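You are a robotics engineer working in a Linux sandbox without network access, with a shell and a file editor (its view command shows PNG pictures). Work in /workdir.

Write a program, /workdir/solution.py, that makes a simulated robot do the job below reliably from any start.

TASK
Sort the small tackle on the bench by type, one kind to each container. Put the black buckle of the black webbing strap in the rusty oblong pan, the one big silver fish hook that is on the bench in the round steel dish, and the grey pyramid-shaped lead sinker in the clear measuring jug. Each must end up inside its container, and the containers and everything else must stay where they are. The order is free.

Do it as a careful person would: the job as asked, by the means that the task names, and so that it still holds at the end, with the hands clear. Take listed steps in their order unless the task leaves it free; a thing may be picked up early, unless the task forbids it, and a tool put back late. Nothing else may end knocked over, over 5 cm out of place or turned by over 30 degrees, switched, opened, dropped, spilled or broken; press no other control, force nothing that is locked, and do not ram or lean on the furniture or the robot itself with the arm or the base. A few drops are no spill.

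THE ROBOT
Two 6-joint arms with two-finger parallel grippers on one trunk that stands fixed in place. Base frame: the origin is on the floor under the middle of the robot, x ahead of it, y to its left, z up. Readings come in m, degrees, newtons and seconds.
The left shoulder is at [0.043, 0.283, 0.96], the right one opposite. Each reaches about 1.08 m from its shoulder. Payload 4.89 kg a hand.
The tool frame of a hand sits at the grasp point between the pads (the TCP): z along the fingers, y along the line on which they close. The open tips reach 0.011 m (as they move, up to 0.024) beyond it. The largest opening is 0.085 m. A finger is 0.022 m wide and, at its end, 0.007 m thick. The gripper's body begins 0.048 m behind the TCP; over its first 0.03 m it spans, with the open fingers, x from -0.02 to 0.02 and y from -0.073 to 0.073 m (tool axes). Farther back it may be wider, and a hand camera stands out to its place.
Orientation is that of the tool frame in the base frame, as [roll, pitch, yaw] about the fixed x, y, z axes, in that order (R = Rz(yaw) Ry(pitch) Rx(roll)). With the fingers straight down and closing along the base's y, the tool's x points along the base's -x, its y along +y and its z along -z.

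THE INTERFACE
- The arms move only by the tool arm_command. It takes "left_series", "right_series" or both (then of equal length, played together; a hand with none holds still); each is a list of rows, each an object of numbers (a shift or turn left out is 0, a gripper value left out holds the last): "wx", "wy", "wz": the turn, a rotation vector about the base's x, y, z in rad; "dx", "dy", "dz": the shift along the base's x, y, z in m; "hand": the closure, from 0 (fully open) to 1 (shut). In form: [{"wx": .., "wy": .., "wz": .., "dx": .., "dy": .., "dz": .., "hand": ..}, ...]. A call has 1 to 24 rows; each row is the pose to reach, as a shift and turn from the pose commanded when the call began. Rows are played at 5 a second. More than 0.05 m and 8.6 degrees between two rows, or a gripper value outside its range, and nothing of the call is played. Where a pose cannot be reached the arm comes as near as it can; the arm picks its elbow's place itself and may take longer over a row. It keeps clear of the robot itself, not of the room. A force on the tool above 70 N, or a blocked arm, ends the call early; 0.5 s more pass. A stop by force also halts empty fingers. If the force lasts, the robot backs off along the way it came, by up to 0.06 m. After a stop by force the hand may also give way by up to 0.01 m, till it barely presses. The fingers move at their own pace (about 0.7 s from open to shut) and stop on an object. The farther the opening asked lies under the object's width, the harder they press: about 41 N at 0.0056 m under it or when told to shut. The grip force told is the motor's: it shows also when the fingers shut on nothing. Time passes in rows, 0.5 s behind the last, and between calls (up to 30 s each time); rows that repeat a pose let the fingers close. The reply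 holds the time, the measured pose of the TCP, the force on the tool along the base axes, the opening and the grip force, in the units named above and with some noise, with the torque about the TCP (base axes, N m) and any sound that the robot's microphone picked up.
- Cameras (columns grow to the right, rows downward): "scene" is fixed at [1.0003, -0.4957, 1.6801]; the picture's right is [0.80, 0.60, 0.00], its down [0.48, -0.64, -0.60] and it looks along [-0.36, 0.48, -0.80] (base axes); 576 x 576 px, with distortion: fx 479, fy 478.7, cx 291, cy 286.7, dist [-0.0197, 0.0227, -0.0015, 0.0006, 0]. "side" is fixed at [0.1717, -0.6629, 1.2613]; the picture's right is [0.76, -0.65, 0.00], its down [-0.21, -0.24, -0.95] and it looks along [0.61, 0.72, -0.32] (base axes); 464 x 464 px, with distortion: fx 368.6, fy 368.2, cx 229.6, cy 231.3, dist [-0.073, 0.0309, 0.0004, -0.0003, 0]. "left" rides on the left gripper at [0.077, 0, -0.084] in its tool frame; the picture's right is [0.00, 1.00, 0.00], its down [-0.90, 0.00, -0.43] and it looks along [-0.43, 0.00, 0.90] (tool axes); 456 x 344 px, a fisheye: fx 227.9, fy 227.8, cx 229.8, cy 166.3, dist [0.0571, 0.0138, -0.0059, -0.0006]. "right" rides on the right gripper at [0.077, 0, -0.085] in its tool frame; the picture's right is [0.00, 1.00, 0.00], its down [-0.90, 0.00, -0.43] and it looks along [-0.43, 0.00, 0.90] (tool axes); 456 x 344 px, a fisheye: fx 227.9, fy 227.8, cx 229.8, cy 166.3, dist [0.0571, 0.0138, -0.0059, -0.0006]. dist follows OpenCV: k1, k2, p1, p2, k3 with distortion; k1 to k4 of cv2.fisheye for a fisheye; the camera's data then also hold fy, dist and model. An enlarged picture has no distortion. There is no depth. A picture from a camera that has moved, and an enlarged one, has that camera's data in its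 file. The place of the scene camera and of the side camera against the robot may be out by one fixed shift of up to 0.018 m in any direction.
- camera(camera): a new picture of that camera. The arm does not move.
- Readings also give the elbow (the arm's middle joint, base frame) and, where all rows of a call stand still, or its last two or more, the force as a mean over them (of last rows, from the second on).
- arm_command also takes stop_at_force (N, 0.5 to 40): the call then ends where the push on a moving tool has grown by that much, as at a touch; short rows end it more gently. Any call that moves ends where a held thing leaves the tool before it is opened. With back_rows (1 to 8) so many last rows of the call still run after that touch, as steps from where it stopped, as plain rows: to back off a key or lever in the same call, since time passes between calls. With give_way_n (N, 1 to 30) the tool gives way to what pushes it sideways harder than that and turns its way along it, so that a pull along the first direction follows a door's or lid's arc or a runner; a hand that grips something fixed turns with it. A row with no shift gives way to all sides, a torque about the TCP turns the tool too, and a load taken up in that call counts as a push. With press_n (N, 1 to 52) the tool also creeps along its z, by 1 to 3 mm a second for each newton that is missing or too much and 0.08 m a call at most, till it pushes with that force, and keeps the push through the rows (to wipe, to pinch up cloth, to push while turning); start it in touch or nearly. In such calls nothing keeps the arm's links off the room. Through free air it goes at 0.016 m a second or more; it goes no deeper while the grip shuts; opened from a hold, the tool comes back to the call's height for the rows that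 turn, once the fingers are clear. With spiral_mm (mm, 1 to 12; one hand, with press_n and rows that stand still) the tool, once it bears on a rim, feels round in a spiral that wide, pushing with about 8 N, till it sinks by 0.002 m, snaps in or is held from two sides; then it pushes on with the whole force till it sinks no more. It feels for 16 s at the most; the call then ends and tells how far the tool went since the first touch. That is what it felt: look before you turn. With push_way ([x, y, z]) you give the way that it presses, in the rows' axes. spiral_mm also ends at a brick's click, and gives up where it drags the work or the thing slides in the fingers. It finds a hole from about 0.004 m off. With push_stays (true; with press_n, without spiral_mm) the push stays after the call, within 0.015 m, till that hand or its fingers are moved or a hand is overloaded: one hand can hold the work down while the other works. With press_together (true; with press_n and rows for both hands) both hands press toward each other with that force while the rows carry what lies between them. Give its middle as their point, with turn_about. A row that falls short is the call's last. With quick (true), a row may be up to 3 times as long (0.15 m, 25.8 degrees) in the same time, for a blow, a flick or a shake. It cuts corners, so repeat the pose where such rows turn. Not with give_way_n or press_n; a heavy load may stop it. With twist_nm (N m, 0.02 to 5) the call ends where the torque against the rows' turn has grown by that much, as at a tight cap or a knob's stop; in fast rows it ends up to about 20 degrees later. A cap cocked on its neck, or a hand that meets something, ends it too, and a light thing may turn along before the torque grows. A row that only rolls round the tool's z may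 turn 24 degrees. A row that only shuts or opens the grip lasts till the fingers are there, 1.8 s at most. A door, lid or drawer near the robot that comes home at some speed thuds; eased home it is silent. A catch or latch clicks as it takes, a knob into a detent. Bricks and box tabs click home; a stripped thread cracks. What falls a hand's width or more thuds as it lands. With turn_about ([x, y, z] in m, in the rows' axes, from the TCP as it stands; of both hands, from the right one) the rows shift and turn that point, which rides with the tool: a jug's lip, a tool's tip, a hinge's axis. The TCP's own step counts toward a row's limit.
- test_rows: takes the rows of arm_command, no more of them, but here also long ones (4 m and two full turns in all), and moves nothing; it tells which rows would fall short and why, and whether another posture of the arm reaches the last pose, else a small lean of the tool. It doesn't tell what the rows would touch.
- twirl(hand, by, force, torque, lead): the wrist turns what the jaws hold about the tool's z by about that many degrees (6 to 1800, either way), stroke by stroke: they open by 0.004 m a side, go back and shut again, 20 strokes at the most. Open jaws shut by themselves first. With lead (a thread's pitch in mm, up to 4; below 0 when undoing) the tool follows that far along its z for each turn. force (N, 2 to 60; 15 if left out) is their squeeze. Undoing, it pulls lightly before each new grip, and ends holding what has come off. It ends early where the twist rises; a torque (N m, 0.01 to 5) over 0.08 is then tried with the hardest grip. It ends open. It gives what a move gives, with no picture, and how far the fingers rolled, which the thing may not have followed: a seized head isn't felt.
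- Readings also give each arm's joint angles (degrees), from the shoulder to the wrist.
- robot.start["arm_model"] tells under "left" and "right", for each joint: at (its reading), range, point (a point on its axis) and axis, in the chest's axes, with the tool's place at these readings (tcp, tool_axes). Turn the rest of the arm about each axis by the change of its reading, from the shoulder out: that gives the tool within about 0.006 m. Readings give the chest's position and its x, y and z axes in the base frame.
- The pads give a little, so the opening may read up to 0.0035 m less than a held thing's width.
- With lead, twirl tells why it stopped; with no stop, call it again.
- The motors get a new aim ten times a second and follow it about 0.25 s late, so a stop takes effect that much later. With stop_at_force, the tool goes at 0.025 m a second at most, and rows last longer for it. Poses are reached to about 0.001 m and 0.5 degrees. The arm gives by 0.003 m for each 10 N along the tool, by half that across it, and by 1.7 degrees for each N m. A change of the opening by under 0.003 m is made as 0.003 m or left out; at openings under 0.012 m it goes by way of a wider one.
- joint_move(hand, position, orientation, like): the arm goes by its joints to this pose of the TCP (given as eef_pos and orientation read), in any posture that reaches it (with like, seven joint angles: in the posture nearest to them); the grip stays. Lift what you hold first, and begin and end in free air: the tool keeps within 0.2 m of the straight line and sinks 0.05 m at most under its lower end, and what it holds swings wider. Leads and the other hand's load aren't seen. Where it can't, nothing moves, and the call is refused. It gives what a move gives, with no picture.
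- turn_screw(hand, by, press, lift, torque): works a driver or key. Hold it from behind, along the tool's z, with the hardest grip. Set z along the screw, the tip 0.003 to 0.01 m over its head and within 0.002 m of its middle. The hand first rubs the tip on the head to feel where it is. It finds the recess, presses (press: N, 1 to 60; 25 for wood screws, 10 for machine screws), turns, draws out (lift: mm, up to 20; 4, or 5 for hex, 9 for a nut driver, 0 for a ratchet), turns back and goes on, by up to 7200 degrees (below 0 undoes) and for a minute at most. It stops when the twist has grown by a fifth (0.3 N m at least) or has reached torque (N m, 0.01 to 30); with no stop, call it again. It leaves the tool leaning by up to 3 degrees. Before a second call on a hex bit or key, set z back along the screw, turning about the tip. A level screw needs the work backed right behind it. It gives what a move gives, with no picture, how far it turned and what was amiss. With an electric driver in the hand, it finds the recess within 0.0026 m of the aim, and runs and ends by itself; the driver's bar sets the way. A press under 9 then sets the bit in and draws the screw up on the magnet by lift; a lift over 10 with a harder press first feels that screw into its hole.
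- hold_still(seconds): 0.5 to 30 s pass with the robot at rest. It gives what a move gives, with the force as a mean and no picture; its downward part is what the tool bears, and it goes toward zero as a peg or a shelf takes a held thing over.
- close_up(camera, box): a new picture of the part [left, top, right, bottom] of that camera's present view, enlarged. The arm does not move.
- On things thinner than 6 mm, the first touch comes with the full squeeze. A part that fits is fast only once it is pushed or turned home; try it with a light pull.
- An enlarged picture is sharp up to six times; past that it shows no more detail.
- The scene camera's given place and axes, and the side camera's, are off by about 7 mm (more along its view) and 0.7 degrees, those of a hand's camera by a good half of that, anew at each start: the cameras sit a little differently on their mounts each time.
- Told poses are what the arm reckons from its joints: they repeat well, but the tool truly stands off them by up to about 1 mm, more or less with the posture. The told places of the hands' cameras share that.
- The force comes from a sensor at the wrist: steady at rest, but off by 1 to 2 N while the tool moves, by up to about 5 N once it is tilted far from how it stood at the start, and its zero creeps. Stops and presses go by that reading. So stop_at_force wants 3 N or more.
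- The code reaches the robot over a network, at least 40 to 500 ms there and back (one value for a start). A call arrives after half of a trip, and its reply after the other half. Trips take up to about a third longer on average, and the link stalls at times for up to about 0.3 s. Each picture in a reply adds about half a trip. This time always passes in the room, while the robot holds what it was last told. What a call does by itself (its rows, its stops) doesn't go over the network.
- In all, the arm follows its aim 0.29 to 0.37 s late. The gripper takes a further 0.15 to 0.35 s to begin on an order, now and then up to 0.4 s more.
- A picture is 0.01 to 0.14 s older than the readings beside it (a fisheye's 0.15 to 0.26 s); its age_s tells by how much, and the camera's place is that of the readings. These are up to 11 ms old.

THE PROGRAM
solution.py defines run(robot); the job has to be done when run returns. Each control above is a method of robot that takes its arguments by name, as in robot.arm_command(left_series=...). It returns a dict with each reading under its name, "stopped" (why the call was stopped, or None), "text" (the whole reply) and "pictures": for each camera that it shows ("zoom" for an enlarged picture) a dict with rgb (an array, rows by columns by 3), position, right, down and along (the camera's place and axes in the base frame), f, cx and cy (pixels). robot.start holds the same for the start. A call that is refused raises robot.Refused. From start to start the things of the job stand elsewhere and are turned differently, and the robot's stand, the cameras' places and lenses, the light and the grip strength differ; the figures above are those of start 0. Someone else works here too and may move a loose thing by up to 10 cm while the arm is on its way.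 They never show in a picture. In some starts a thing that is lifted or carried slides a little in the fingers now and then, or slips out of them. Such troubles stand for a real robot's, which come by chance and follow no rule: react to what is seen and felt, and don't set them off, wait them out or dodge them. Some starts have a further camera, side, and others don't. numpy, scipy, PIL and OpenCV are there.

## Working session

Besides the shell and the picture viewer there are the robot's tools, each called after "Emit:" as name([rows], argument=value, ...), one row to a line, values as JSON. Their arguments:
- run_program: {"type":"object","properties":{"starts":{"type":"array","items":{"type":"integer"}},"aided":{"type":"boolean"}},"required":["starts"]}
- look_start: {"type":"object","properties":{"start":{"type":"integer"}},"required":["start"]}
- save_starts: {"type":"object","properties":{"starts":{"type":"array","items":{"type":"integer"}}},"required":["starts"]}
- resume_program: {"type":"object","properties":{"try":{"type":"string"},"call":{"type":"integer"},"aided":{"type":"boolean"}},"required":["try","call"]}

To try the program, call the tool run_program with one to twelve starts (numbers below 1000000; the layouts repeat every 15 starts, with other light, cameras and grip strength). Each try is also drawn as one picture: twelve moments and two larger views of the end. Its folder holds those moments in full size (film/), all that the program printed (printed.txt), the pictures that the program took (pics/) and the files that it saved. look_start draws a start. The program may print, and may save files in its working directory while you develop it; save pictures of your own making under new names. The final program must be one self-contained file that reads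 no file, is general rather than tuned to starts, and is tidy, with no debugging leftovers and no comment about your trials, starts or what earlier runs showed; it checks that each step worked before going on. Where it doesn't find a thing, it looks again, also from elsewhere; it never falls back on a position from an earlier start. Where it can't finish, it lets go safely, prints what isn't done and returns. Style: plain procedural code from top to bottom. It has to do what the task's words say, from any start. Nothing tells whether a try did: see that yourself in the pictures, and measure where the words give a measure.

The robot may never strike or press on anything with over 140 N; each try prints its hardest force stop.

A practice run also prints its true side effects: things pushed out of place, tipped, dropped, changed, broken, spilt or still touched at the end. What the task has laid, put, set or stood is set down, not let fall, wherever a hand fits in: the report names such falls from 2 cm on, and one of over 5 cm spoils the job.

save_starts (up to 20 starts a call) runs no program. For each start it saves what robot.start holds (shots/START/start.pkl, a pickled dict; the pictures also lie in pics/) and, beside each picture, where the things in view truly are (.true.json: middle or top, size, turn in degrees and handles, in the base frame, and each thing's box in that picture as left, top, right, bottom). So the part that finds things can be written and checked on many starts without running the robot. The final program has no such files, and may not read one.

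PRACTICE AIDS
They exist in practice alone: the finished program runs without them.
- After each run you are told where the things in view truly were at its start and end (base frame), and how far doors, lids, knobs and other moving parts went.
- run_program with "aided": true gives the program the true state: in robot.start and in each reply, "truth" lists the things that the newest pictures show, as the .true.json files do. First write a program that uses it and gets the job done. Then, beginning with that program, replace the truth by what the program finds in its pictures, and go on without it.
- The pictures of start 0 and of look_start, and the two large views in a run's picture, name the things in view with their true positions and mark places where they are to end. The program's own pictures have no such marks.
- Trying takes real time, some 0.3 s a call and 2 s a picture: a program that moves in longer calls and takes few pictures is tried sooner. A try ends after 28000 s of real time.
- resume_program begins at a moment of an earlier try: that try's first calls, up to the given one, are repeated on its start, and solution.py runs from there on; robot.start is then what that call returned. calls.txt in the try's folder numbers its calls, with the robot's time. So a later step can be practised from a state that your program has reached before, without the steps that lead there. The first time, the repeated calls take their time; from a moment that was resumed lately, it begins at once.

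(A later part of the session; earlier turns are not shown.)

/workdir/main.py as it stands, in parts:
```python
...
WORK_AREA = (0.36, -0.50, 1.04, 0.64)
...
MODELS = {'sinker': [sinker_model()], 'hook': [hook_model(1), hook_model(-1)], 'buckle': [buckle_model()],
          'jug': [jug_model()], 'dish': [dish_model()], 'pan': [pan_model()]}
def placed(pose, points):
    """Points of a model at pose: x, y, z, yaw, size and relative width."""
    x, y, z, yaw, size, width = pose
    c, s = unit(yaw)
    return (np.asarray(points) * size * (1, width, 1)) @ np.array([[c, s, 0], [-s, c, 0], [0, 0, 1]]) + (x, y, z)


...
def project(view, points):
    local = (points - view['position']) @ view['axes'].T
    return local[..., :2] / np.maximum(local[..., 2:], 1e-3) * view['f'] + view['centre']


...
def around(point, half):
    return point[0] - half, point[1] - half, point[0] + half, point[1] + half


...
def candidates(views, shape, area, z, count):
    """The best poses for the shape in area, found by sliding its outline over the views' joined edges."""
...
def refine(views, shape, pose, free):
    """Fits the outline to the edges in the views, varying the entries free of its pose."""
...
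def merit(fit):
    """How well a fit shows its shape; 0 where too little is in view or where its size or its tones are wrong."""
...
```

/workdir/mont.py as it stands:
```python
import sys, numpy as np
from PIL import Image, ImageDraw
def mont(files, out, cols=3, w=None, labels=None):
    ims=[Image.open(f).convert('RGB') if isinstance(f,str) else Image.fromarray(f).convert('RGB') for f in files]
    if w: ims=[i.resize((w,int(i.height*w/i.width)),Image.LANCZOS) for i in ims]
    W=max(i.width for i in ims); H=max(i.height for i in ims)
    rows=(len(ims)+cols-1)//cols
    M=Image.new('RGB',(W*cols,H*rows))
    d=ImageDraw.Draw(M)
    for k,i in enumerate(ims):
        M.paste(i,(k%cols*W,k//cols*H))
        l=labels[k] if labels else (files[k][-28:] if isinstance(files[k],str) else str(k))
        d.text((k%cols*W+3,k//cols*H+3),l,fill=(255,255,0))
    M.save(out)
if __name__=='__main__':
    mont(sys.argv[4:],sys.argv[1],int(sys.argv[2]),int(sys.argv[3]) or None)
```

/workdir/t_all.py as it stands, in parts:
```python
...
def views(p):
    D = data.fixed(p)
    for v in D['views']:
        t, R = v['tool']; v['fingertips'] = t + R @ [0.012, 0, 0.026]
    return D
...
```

```bash
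cd /workdir && cat > dv.py <<'EOF'
import pickle, sys, numpy as np, cv2
from main import *
from mont import mont
np.set_printoptions(suppress=True, linewidth=220, precision=3)
def load(run):
    D = pickle.load(open(f'runs/{run}/views.pkl', 'rb')); return D['views'], D['job']
def draw(v, fits=()):
    im = v['rgb'].copy()
    for f in fits:
        if f:
            for p in project(v, placed(f['pose'], f['model']['points'][:, ::3])).reshape(-1, 2): cv2.circle(im, (int(round(p[0])), int(round(p[1]))), 1, (0, 255, 0), -1)
    return im
def allfits(job, views, name, area, rise=0, count=5):
    R = [refine(views, s, q, s['free'] + [2]*(len(views) > 1 and 'grip' in s)) for s in MODELS[name] for q in candidates(views, s, area, job['bench']+rise, count)]
    return sorted(R, key=lambda r: -r['parts'].mean())
def desc(r): return f"{r['pose']} m{merit(r):.2f} parts{r['parts']} seen{r['seen']} t{r['tones']}"
if __name__ == '__main__':
    ims, lab = [], []
    for a in sys.argv[3:]:
        if '_' in a: V, job = load(a); run = a
        else: ims.append(V[int(a)]['rgb']); lab.append(run + ' ' + a)
    mont(ims, 'tmp/a.png', int(sys.argv[1]), int(sys.argv[2]), lab)
EOF
python dv.py 4 400 007_start20 16 152 153 154 007_start21 124 127 131 133
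python - <<'EOF'
from dv import *
V, job = load('007_start20')
for r in allfits(job, [V[16]], 'jug', around((0.74,-0.3385),0.04)): print(desc(r))
for i in (153,154):
  for r in allfits(job, [V[i]], 'hook', around((0.83,0.2),0.15))[:2]: print(desc(r))
V, job = load('007_start21')
for r in allfits(job, [V[127]], 'dish', around((0.8626,0.244),0.04)): print(desc(r))
EOF
grep -n -A14 "FIND hook \[123, 124\]\|FIND hook \[132, 133\]\|FIND dish \[129\]\|FIND hook \[130, 131\]" runs/007_start21/log.txt | cut -c1-230 | grep -v FIND
```

```text
[ 0.782 -0.304  0.799  0.736  0.882  1.   ] m0.13 parts[0.24  0.41  0.089] seen[0.646 0.042 1.   ] t[-0.067  0.008]
[ 0.751 -0.326  0.799  0.128  1.059  1.   ] m0.21 parts[0.379 0.121 0.158] seen[0.561 0.25  1.   ] t[ 0.024 -0.204]
[ 0.781 -0.313  0.799  1.311  1.016  1.   ] m0.12 parts[0.177 0.    0.103] seen[0.521 0.    1.   ] t[-0.057 -0.017]
[ 0.735 -0.297  0.799  2.095  0.997  1.   ] m0.01 parts[ 0.189  0.    -0.044] seen[0.771 0.    1.   ] t[0.022 0.022]
[ 0.698 -0.299  0.799  2.347  0.968  1.   ] m-0.05 parts[ 0.173  0.048 -0.126] seen[0.917 0.645 1.   ] t[ 0.062 -0.001]
[ 0.764  0.323  0.799 -0.011  1.071  1.   ] m0.27 parts[ 0.921  0.924  0.432  0.727  0.727 -0.077] seen[1. 1. 1. 1. 1. 1.] t[-0.677 -0.541]
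[0.764 0.324 0.799 0.027 1.075 1.   ] m0.30 parts[ 0.851  0.714  0.714  0.439  0.873 -0.   ] seen[1. 1. 1. 1. 1. 1.] t[-1.507  0.061]
[0.906 0.23  0.799 4.732 0.946 1.   ] m0.38 parts[0.831 0.738 0.453 0.238 0.832 0.218] seen[1. 1. 1. 1. 1. 1.] t[ 0.1   -0.395]
[0.906 0.23  0.799 4.731 0.946 1.   ] m0.38 parts[0.831 0.741 0.451 0.235 0.833 0.218] seen[1. 1. 1. 1. 1. 1.] t[ 0.09  -0.396]
[0.86  0.255 0.805 0.    0.911 1.   ] m0.36 parts[0.771 0.533 0.217] seen[0.69  0.688 0.932] t[ 0.506 -0.443]
[0.895 0.207 0.805 0.    0.839 1.   ] m0.00 parts[0.37  0.092 0.291] seen[0.521 0.521 0.625] t[ 0.269 -0.429]
[0.865 0.207 0.805 0.    0.867 1.   ] m0.19 parts[0.305 0.143 0.289] seen[0.685 0.667 0.869] t[ 0.518 -0.437]
[0.865 0.207 0.805 0.    0.867 1.   ] m0.19 parts[0.301 0.143 0.292] seen[0.684 0.667 0.867] t[ 0.518 -0.437]
[0.892 0.277 0.805 0.    0.871 1.   ] m0.18 parts[0.241 0.15  0.245] seen[0.54  0.54  0.625] t[ 0.384 -0.44 ]
514-   grip left t=821.7 p=[0.4865 0.0338 0.16  ] o=[-179.8, 0.1, -175.2] F=[0.1, -0.3, 0.2] gap=0.0493 gf=0.1 stop=None
515-   move left t=823.3 p=[0.4853 0.0329 0.1149] o=[179.7, -0.2, -175.7] F=[-0.2, -0.5, 0.1] gap=0.0493 gf=0.0 stop=None off=0.3 
516-   move left t=827.7 p=[0.4859 0.0324 0.0381] o=[-179.9, 0.0, -175.7] F=[0.1, -0.3, 0.0] gap=0.0493 gf=0.0 stop=None off=0.5 {'stop_at_force': 5}
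517-   move left t=830.8 p=[0.4857 0.0325 0.0196] o=[-179.9, 0.0, -175.7] F=[0.0, -0.3, 0.5] gap=0.0493 gf=0.1 stop=stopped in row 12 (left hand): the force on the tool changed by as much as was asked; the commanded pose now lies 
518-   move left t=832.1 p=[0.4857 0.0326 0.0224] o=[-179.9, 0.0, -175.7] F=[-0.3, -0.5, -0.1] gap=0.0493 gf=0.0 stop=None off=0.2 
519-   grip left t=833.7 p=[0.4857 0.0326 0.0224] o=[-179.9, 0.0, -175.4] F=[-0.2, -0.7, 0.0] gap=0.0319 gf=97.2 stop=None
520-   move left t=835.1 p=[0.4854 0.0324 0.0481] o=[-179.8, 0.1, -175.4] F=[-0.4, -0.5, -0.5] gap=0.0 gf=73.0 stop=stopped in row 5 (left hand): the held thing left the tool; the commanded pose is now the measured one off=4.3 
521-PICK ['left', 'hook'] False
522-   grip left t=836.5 p=[0.4855 0.0324 0.0481] o=[-179.9, 0.1, -175.4] F=[-0.2, -0.4, -0.8] gap=0.0099 gf=0.6 stop=None
523-   move left t=838.4 p=[0.4855 0.0323 0.108 ] o=[-179.9, 0.1, -175.4] F=[0.1, -0.1, -0.9] gap=0.0099 gf=0.0 stop=None off=0.1 
524-   move left t=840.4 p=[0.4889 0.0308 0.2848] o=[-180.0, 0.2, 179.9] F=[0.2, -0.3, -0.7] gap=0.0099 gf=0.2 stop=None off=0.3 
525-  picture 125
527-   move left t=844.1 p=[ 0.4761 -0.0305  0.1602] o=[-179.9, -0.1, 140.6] F=[-0.1, -0.1, -0.4] gap=0.0099 gf=0.0 stop=None off=0.6 
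--
549-   move left t=877.5 p=[0.8028 0.2472 0.3418] o=[-179.4, 11.1, -179.9] F=[-0.3, -0.1, -0.9] gap=0.0 gf=76.6 stop=stopped in row 9 (left hand): the held thing left the tool; the commanded pose is now the measured one off=32.2 
550-PLACE ['left', 'hook', 'dish'] False
551-   grip left t=878.9 p=[0.8027 0.2474 0.342 ] o=[-179.4, 11.0, -179.9] F=[-0.2, -0.4, -0.7] gap=0.0099 gf=0.1 stop=None
552-   move left t=880.9 p=[0.8027 0.2475 0.4016] o=[-179.4, 11.0, -179.9] F=[0.1, -0.4, -1.0] gap=0.0099 gf=0.0 stop=None off=0.4 
553-   move left t=882.7 p=[0.8118 0.2607 0.2855] o=[179.9, 0.2, 180.0] F=[-0.1, -0.8, 0.2] gap=0.0099 gf=0.0 stop=None off=0.5 
554-  picture 130
557-   move left t=887.0 p=[0.7668 0.133  0.1596] o=[179.9, -0.3, 106.4] F=[0.0, 0.1, -0.4] gap=0.0099 gf=0.0 stop=None off=0.7 
558-  picture 131
560-   grip left t=889.7 p=[0.7669 0.1332 0.1598] o=[179.9, -0.2, 105.9] F=[0.1, 0.1, -0.3] gap=0.0499 gf=0.5 stop=None
561-   move left t=891.0 p=[0.7661 0.1367 0.1178] o=[-179.6, -0.1, 106.4] F=[-0.4, -0.8, -0.5] gap=0.0499 gf=0.1 stop=None off=0.2 
562-   move left t=895.4 p=[0.766  0.1366 0.0417] o=[179.8, 0.2, 106.4] F=[-0.4, 0.1, -0.3] gap=0.0499 gf=0.2 stop=None off=0.5 {'stop_at_force': 5}
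563-   move left t=899.1 p=[0.7657 0.1374 0.0196] o=[180.0, -0.1, 106.7] F=[-0.1, -0.3, 0.1] gap=0.0499 gf=0.1 stop=stopped in row 15 (left hand): the force on the tool changed by as much as was asked; the commanded pose now lies 
564-   move left t=900.5 p=[0.7658 0.1371 0.0223] o=[180.0, -0.1, 106.7] F=[-0.1, -0.3, -0.8] gap=0.0499 gf=0.0 stop=None off=0.3 
565-   grip left t=902.2 p=[0.7658 0.1371 0.0224] o=[180.0, -0.1, 106.7] F=[-0.1, -0.2, -0.3] gap=0.0319 gf=97.2 stop=None
566-   move left t=904.2 p=[0.7654 0.1373 0.0518] o=[180.0, -0.1, 106.7] F=[0.0, -0.1, -0.7] gap=0.0319 gf=96.5 stop=None off=0.7 
567-PICK ['left', 'hook'] True
568-   move left t=906.0 p=[0.7661 0.1371 0.1405] o=[180.0, -0.1, 106.7] F=[-0.3, -0.3, -0.6] gap=0.0319 gf=97.5 stop=None off=0.9 
569-   move left t=907.9 p=[0.8185 0.195  0.1407] o=[179.7, 0.1, 147.6] F=[-0.3, -0.6, -0.3] gap=0.0 gf=69.9 stop=stopped in row 6 (left hand): the held thing left the tool; the commanded pose is now the measured one off=61.2 
570-PLACE ['left', 'hook', 'dish'] False
571-   grip left t=909.2 p=[0.8186 0.1951 0.1403] o=[179.7, 0.1, 147.6] F=[-0.3, -0.7, -0.5] gap=0.0099 gf=0.1 stop=None
572-   move left t=911.0 p=[0.8181 0.1951 0.2001] o=[179.7, 0.1, 147.6] F=[-0.1, -0.4, -0.5] gap=0.0099 gf=0.1 stop=None off=0.5 
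573-   move left t=913.0 p=[0.8494 0.1741 0.2851] o=[179.8, 0.1, 179.8] F=[-0.2, 0.2, -0.5] gap=0.0099 gf=0.1 stop=None off=0.5 
--
580-   grip left t=918.8 p=[0.8491 0.146  0.1607] o=[-179.5, -0.2, 161.3] F=[-0.2, -0.4, -0.4] gap=0.0499 gf=0.2 stop=None
581-   move left t=920.4 p=[0.846  0.1464 0.1147] o=[-180.0, 0.2, 160.8] F=[-0.4, -0.2, 0.1] gap=0.0499 gf=0.1 stop=None off=0.6 
582-   move left t=923.8 p=[0.8461 0.1466 0.0632] o=[179.6, -0.2, 160.8] F=[-1.4, -0.8, 1.8] gap=0.0499 gf=0.4 stop=stopped in row 14 (left hand): the force on the tool changed by as much as was asked; the commanded pose now lies 
583-PICK ['left', 'hook'] False
584-   grip left t=925.2 p=[0.8459 0.1468 0.0622] o=[179.6, -0.2, 160.8] F=[-0.2, -0.7, -0.2] gap=0.06 gf=0.1 stop=None
585-   move left t=927.2 p=[0.8459 0.1468 0.1224] o=[179.6, -0.2, 160.8] F=[0.0, -0.4, -1.3] gap=0.06 gf=0.0 stop=None off=0.2 
586-   move left t=929.1 p=[0.8524 0.1469 0.286 ] o=[-178.3, 8.0, -179.9] F=[-0.3, -0.3, -0.7] gap=0.06 gf=0.1 stop=None off=0.5 
587-  picture 134
590-   move left t=932.2 p=[0.8485 0.1464 0.1598] o=[179.9, 0.2, 160.9] F=[-0.3, -0.2, 0.1] gap=0.06 gf=0.0 stop=None off=0.9 
591-  picture 135
593-   grip left t=934.9 p=[0.8485 0.1464 0.1599] o=[179.9, 0.2, 160.9] F=[-0.2, -0.2, 0.2] gap=0.0499 gf=0.0 stop=None
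```

View /workdir/tmp/a.png

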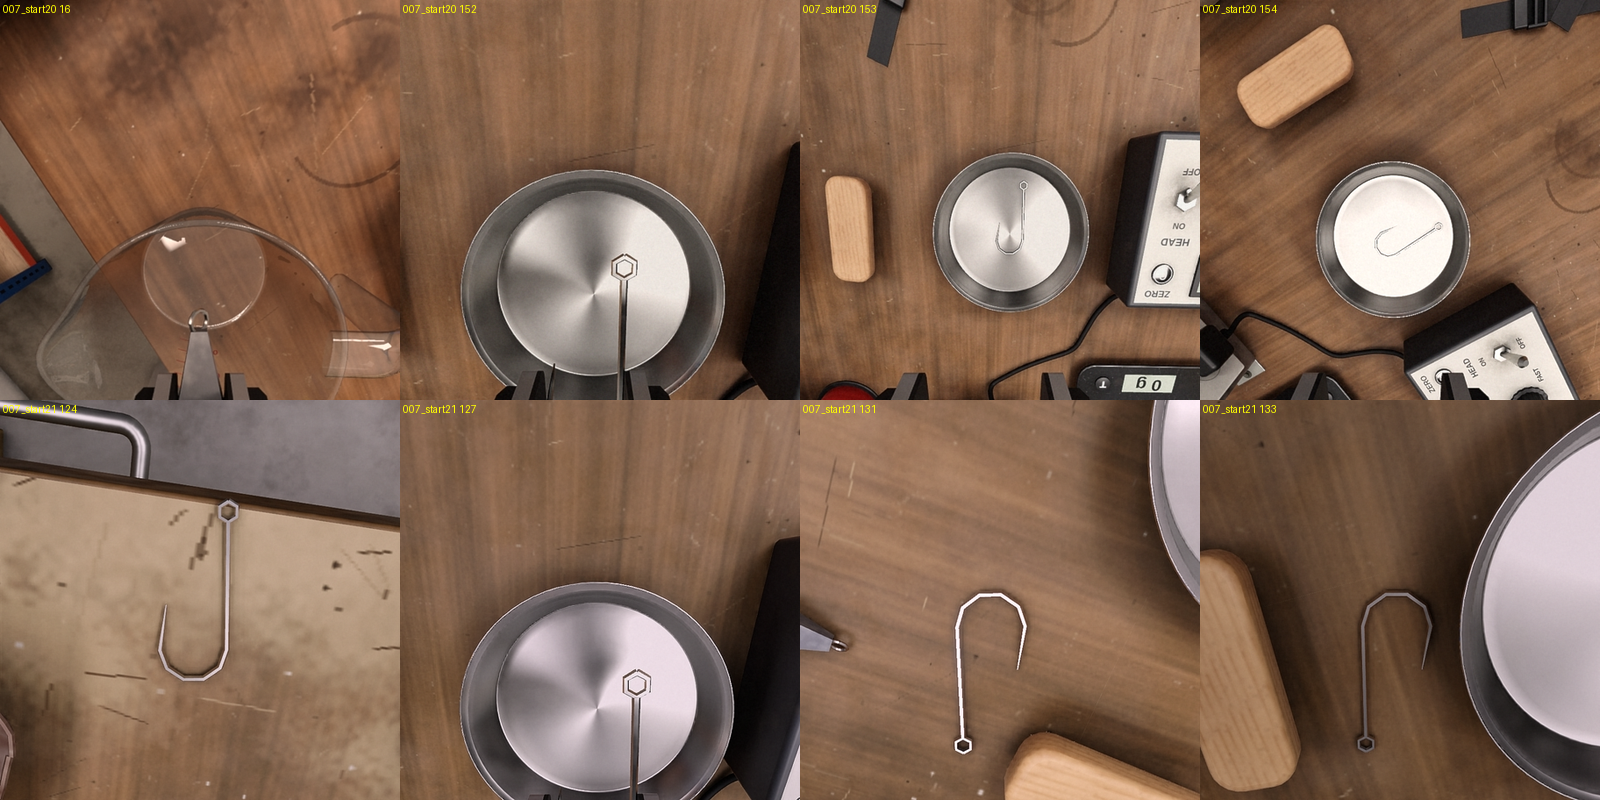

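```bash
cd /workdir && grep "PICK\|PLACE\|left the tool\|SET_DOWN" runs/007_start21/log.txt | cut -c1-150 | head -60; tail -5 runs/007_start21/calls.txt | cut -c1-300; ls runs/007_start21
```

```text
PICK ['right', 'sinker'] True
PLACE ['right', 'sinker', 'jug'] False
SET_DOWN ['right'] None
PICK ['right', 'sinker'] True
   move right t=224.0 p=[0.6778 0.1213 0.1902] o=[180.0, 0.1, 174.1] F=[-0.2, 0.0, -0.5] gap=0.0 gf=68.4 stop=stopped in row 7 (right hand): the held 
PLACE ['right', 'sinker', 'jug'] False
   move right t=258.8 p=[0.6656 0.0914 0.0528] o=[179.5, -0.1, 173.6] F=[-0.1, -0.2, 0.0] gap=0.0 gf=48.6 stop=stopped in row 6 (right hand): the held
PICK ['right', 'sinker'] False
PICK ['right', 'sinker'] True
PLACE ['right', 'sinker', 'jug'] False
SET_DOWN ['right'] None
PICK ['right', 'sinker'] True
PLACE ['right', 'sinker', 'jug'] False
SET_DOWN ['right'] None
PICK ['right', 'sinker'] True
PLACE ['right', 'sinker', 'jug'] False
SET_DOWN ['right'] None
PICK ['right', 'sinker'] True
PLACE ['right', 'sinker', 'jug'] False
SET_DOWN ['right'] None
PICK ['right', 'sinker'] True
PLACE ['right', 'sinker', 'jug'] False
SET_DOWN ['right'] None
   move left t=835.1 p=[0.4854 0.0324 0.0481] o=[-179.8, 0.1, -175.4] F=[-0.4, -0.5, -0.5] gap=0.0 gf=73.0 stop=stopped in row 5 (left hand): the held
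PICK ['left', 'hook'] False
PICK ['left', 'hook'] True
   move left t=877.5 p=[0.8028 0.2472 0.3418] o=[-179.4, 11.1, -179.9] F=[-0.3, -0.1, -0.9] gap=0.0 gf=76.6 stop=stopped in row 9 (left hand): the hel
PLACE ['left', 'hook', 'dish'] False
PICK ['left', 'hook'] True
   move left t=907.9 p=[0.8185 0.195  0.1407] o=[179.7, 0.1, 147.6] F=[-0.3, -0.6, -0.3] gap=0.0 gf=69.9 stop=stopped in row 6 (left hand): the held t
PLACE ['left', 'hook', 'dish'] False
PICK ['left', 'hook'] False
PICK ['left', 'hook'] False
PICK ['left', 'hook'] False
PICK ['left', 'hook'] False
PICK ['left', 'hook'] False
PICK ['left', 'buckle'] True
PLACE ['left', 'buckle', 'pan'] True
PICK ['right', 'sinker'] True
PLACE ['right', 'sinker', 'jug'] False
SET_DOWN ['right'] None
PICK ['right', 'sinker'] True
PLACE ['right', 'sinker', 'jug'] False
SET_DOWN ['right'] None
PICK ['right', 'sinker'] True
PLACE ['right', 'sinker', 'jug'] False
   move right t=1418.1 p=[0.6751 0.1201 0.162 ] o=[179.7, 0.1, 179.9] F=[0.9, 0.7, -0.1] gap=0.0 gf=72.3 stop=stopped in row 7 (right hand): the held 
SET_DOWN ['right'] None
PICK ['right', 'sinker'] True
PLACE ['right', 'sinker', 'jug'] False
   move right t=1526.7 p=[0.6754 0.1198 0.0588] o=[-179.9, 0.1, 180.0] F=[0.1, -0.5, -0.2] gap=0.0 gf=76.0 stop=stopped in row 4 (right hand): the hel
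SET_DOWN ['right'] None
PICK ['right', 'sinker'] True
PLACE ['right', 'sinker', 'jug'] False
   move right t=1631.8 p=[0.6752 0.1197 0.1612] o=[179.9, 0.2, 179.6] F=[0.3, 0.8, 0.0] gap=0.0 gf=76.4 stop=stopped in row 7 (right hand): the held t
SET_DOWN ['right'] None
PICK ['right', 'sinker'] True
PLACE ['right', 'sinker', 'jug'] False
   move right t=1733.2 p=[0.6746 0.1206 0.1902] o=[-179.9, 0.3, -179.9] F=[0.3, -0.5, -0.3] gap=0.0 gf=50.0 stop=stopped in row 12 (right hand): the h
SET_DOWN ['right'] None
1046 2029.7 s arm_command
1047 2033.7 s arm_command
1048 2036.5 s arm_command
1049 2036.6 s close_up
1050 2040.1 s arm_command
calls.txt
film
film.png
log.txt
pics
printed.txt
solution.py
views.pkl
```

```bash
cd /workdir && python - <<'EOF'
from dv import *
V, job = load('007_start21')
S = [V[i] for i in (3,4,5,6,10,11,12,13)]
R = allfits(job, S, 'buckle', around((0.483,0.208),0.05))
for r in R[:2]: print(desc(r))
R2 = allfits(job, S, 'buckle', WORK_AREA, count=14)
for r in R2[:2]: print(desc(r))
print(job['warmth'])
mont([draw(v, R[:1]) for v in S], 'tmp/a.png', 4, 456)
V, job = load('007_start20')
for i in (153,154):
  for r in allfits(job, [V[i]], 'hook', around((0.83,0.2),0.06))[:2]: print(desc(r))
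EOF
grep "buckle" runs/007_start21/log.txt | cut -c1-250
```

```text
[0.481 0.208 0.784 5.114 1.    1.   ] m0.72 parts[0.761 0.766 0.677 0.807 0.842 0.756] seen[1. 1. 1. 1. 1. 1.] t[-0.468 -0.497]
[0.483 0.199 0.772 1.918 1.    1.   ] m0.24 parts[ 0.589  0.495 -0.035  0.77   0.59   0.654] seen[1. 1. 1. 1. 1. 1.] t[-0.944 -0.497]
[0.481 0.208 0.784 5.12  1.    1.   ] m0.71 parts[0.754 0.764 0.662 0.809 0.836 0.765] seen[1. 1. 1. 1. 1. 1.] t[-0.498 -0.496]
[0.483 0.199 0.772 1.922 1.    1.   ] m0.24 parts[ 0.583  0.491 -0.037  0.777  0.585  0.666] seen[1. 1. 1. 1. 1. 1.] t[-0.912 -0.498]
{'left': np.float32(0.479136), 'right': np.float32(0.48866367)}
[0.843 0.202 0.799 3.131 0.987 1.   ] m0.43 parts[0.457 0.539 0.56  0.531 0.58  0.359] seen[1. 1. 1. 1. 1. 1.] t[ 0.41  -0.483]
[0.843 0.203 0.799 3.054 0.973 1.   ] m0.17 parts[0.375 0.055 0.517 0.586 0.415 0.012] seen[1. 1. 1. 1. 1. 1.] t[ 0.539 -0.472]
[0.843 0.203 0.799 3.123 1.001 1.   ] m0.36 parts[0.638 0.573 0.595 0.391 0.429 0.243] seen[1. 1. 1. 1. 1. 1.] t[ 0.636 -0.499]
[0.843 0.203 0.799 3.124 1.004 1.   ] m0.36 parts[0.639 0.571 0.592 0.393 0.429 0.245] seen[1. 1. 1. 1. 1. 1.] t[ 0.626 -0.498]
FIND buckle [3, 4, 5, 6, 10, 11, 12, 13] [ 0.36 -0.5   1.04  0.64] None
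FIND buckle [143, 144, 145, 146, 147, 148, 149, 150] [ 0.36 -0.5   1.04  0.64] (array([ 0.4822,  0.2071, -0.0069,  5.1126,  1.    ,  1.    ]), np.float64(0.69), array([0.78, 0.8 , 0.62, 0.76, 0.81, 0.71]), array([-0.53, -0.5 ], dtype=float32))
FIND buckle [151] [0.33 0.06 0.63 0.36] (array([0.4836, 0.2077, 0.    , 5.12  , 1.    , 1.    ]), np.float64(0.65), array([0.8 , 0.78, 0.57, 0.77, 0.81, 0.68]), array([-0.58, -0.49], dtype=float32))
FIND buckle [151, 152] [0.41 0.14 0.55 0.28] (array([ 0.4837,  0.2075, -0.0013,  5.1192,  1.    ,  1.    ]), np.float64(0.74), array([0.8 , 0.8 , 0.7 , 0.77, 0.84, 0.72]), array([-0.42, -0.49], dtype=float32))
PICK ['left', 'buckle'] True
PLACE ['left', 'buckle', 'pan'] True
FIND buckle [154] [ 0.37 -0.3   0.67 -0.  ] (array([ 0.5231, -0.1529,  0.    ,  5.9735,  1.    ,  1.    ]), np.float64(0.63), array([0.56, 0.57, 0.74, 0.79, 0.79, 0.72]), array([-0.29, -0.53], dtype=float32))
PUT_AWAY ['buckle', 'pan'] True
FIND buckle [308] [ 0.37 -0.3   0.67 -0.  ] (array([ 0.5235, -0.153 ,  0.    ,  5.9788,  1.    ,  1.    ]), np.float64(0.62), array([0.54, 0.57, 0.74, 0.79, 0.8 , 0.7 ]), array([-0.3 , -0.54], dtype=float32))
PUT_AWAY ['buckle', 'pan'] True
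```

View /workdir/tmp/a.png

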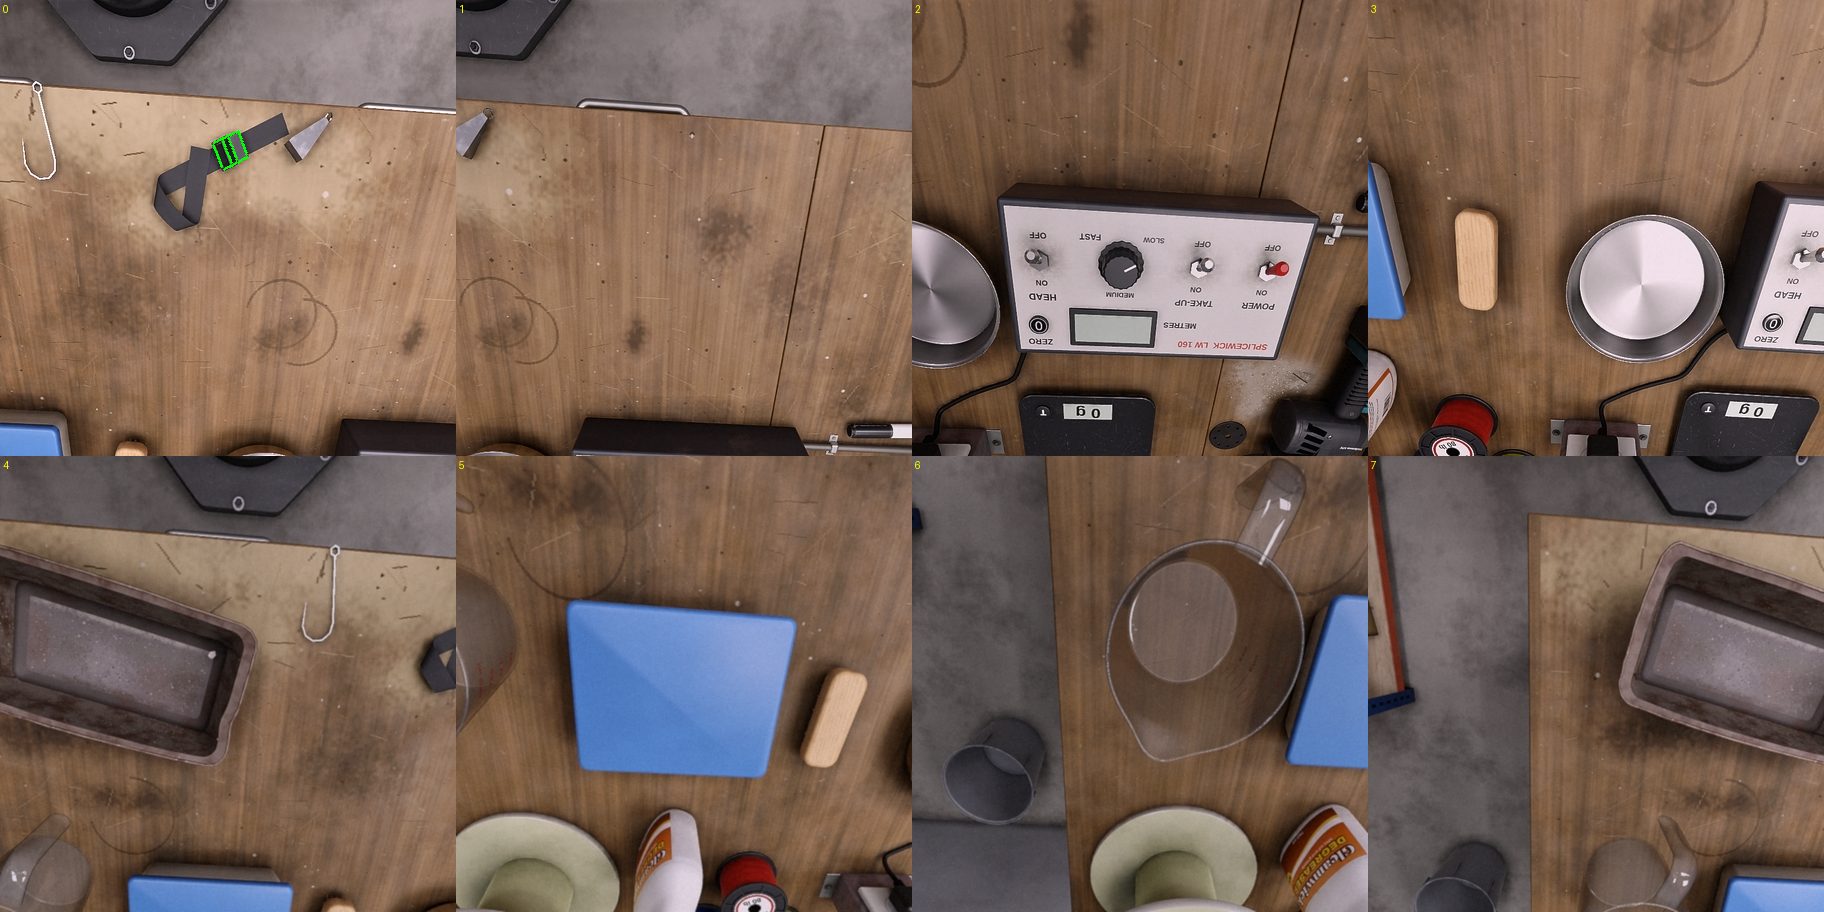

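```bash
cd /workdir && python - <<'EOF'
from dv import *
V, job = load('007_start21')
print(job['fix'], job['bench'])
for ids, c in (((123,124),(0.49,0.033)), ((125,126),(0.478,-0.033)), ((130,131),(0.765,0.138)), ((132,133,134,135,136,137),(0.843,0.147))):
    for i in ids:
        r = allfits(job, [V[i]], 'hook', around(c, 0.08))[0]
        print(i, np.round(r['pose'],4)*1000, V[i]['position'])
EOF
```

```text
{'left': array([ 0.002, -0.007,  0.004, -0.002, -0.003, -0.008]), 'right': array([-0.001, -0.001,  0.006,  0.002, -0.004, -0.003])} 0.8045963735111441
123 [ 490.8   33.4  804.6 3222.7 1040.6 1000. ] [0.413 0.033 1.167]
124 [ 491.1   33.1  804.6 3215.2 1045.8 1000. ] [0.406 0.029 1.042]
125 [ 478.7  -33.2  804.6 2450.8 1018.8 1000. ] [0.408 0.033 1.167]
126 [ 478.5  -32.8  804.6 2450.7 1013.3 1000. ] [0.415 0.022 1.043]
130 [ 765.5  138.1  804.6 4997.7 1059.8 1000. ] [0.731 0.262 1.167]
131 [ 765.6  138.   804.6 4997.  1053.7 1000. ] [0.746 0.21  1.042]
132 [ 844.2  147.3  804.6 5946.3 1040.7 1000. ] [0.769 0.176 1.167]
133 [ 844.1  147.7  804.6 5950.1 1053.5 1000. ] [0.774 0.174 1.043]
134 [ 843.7  147.9  804.6 5947.4 1048.2 1000. ] [0.762 0.151 1.156]
135 [ 844.   147.6  804.6 5949.9 1051.1 1000. ] [0.773 0.174 1.042]
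136 [ 843.8  147.4  804.6 5947.2 1042.  1000. ] [0.757 0.151 1.155]
137 [ 844.   147.7  804.6 5950.7 1049.9 1000. ] [0.773 0.174 1.042]
```

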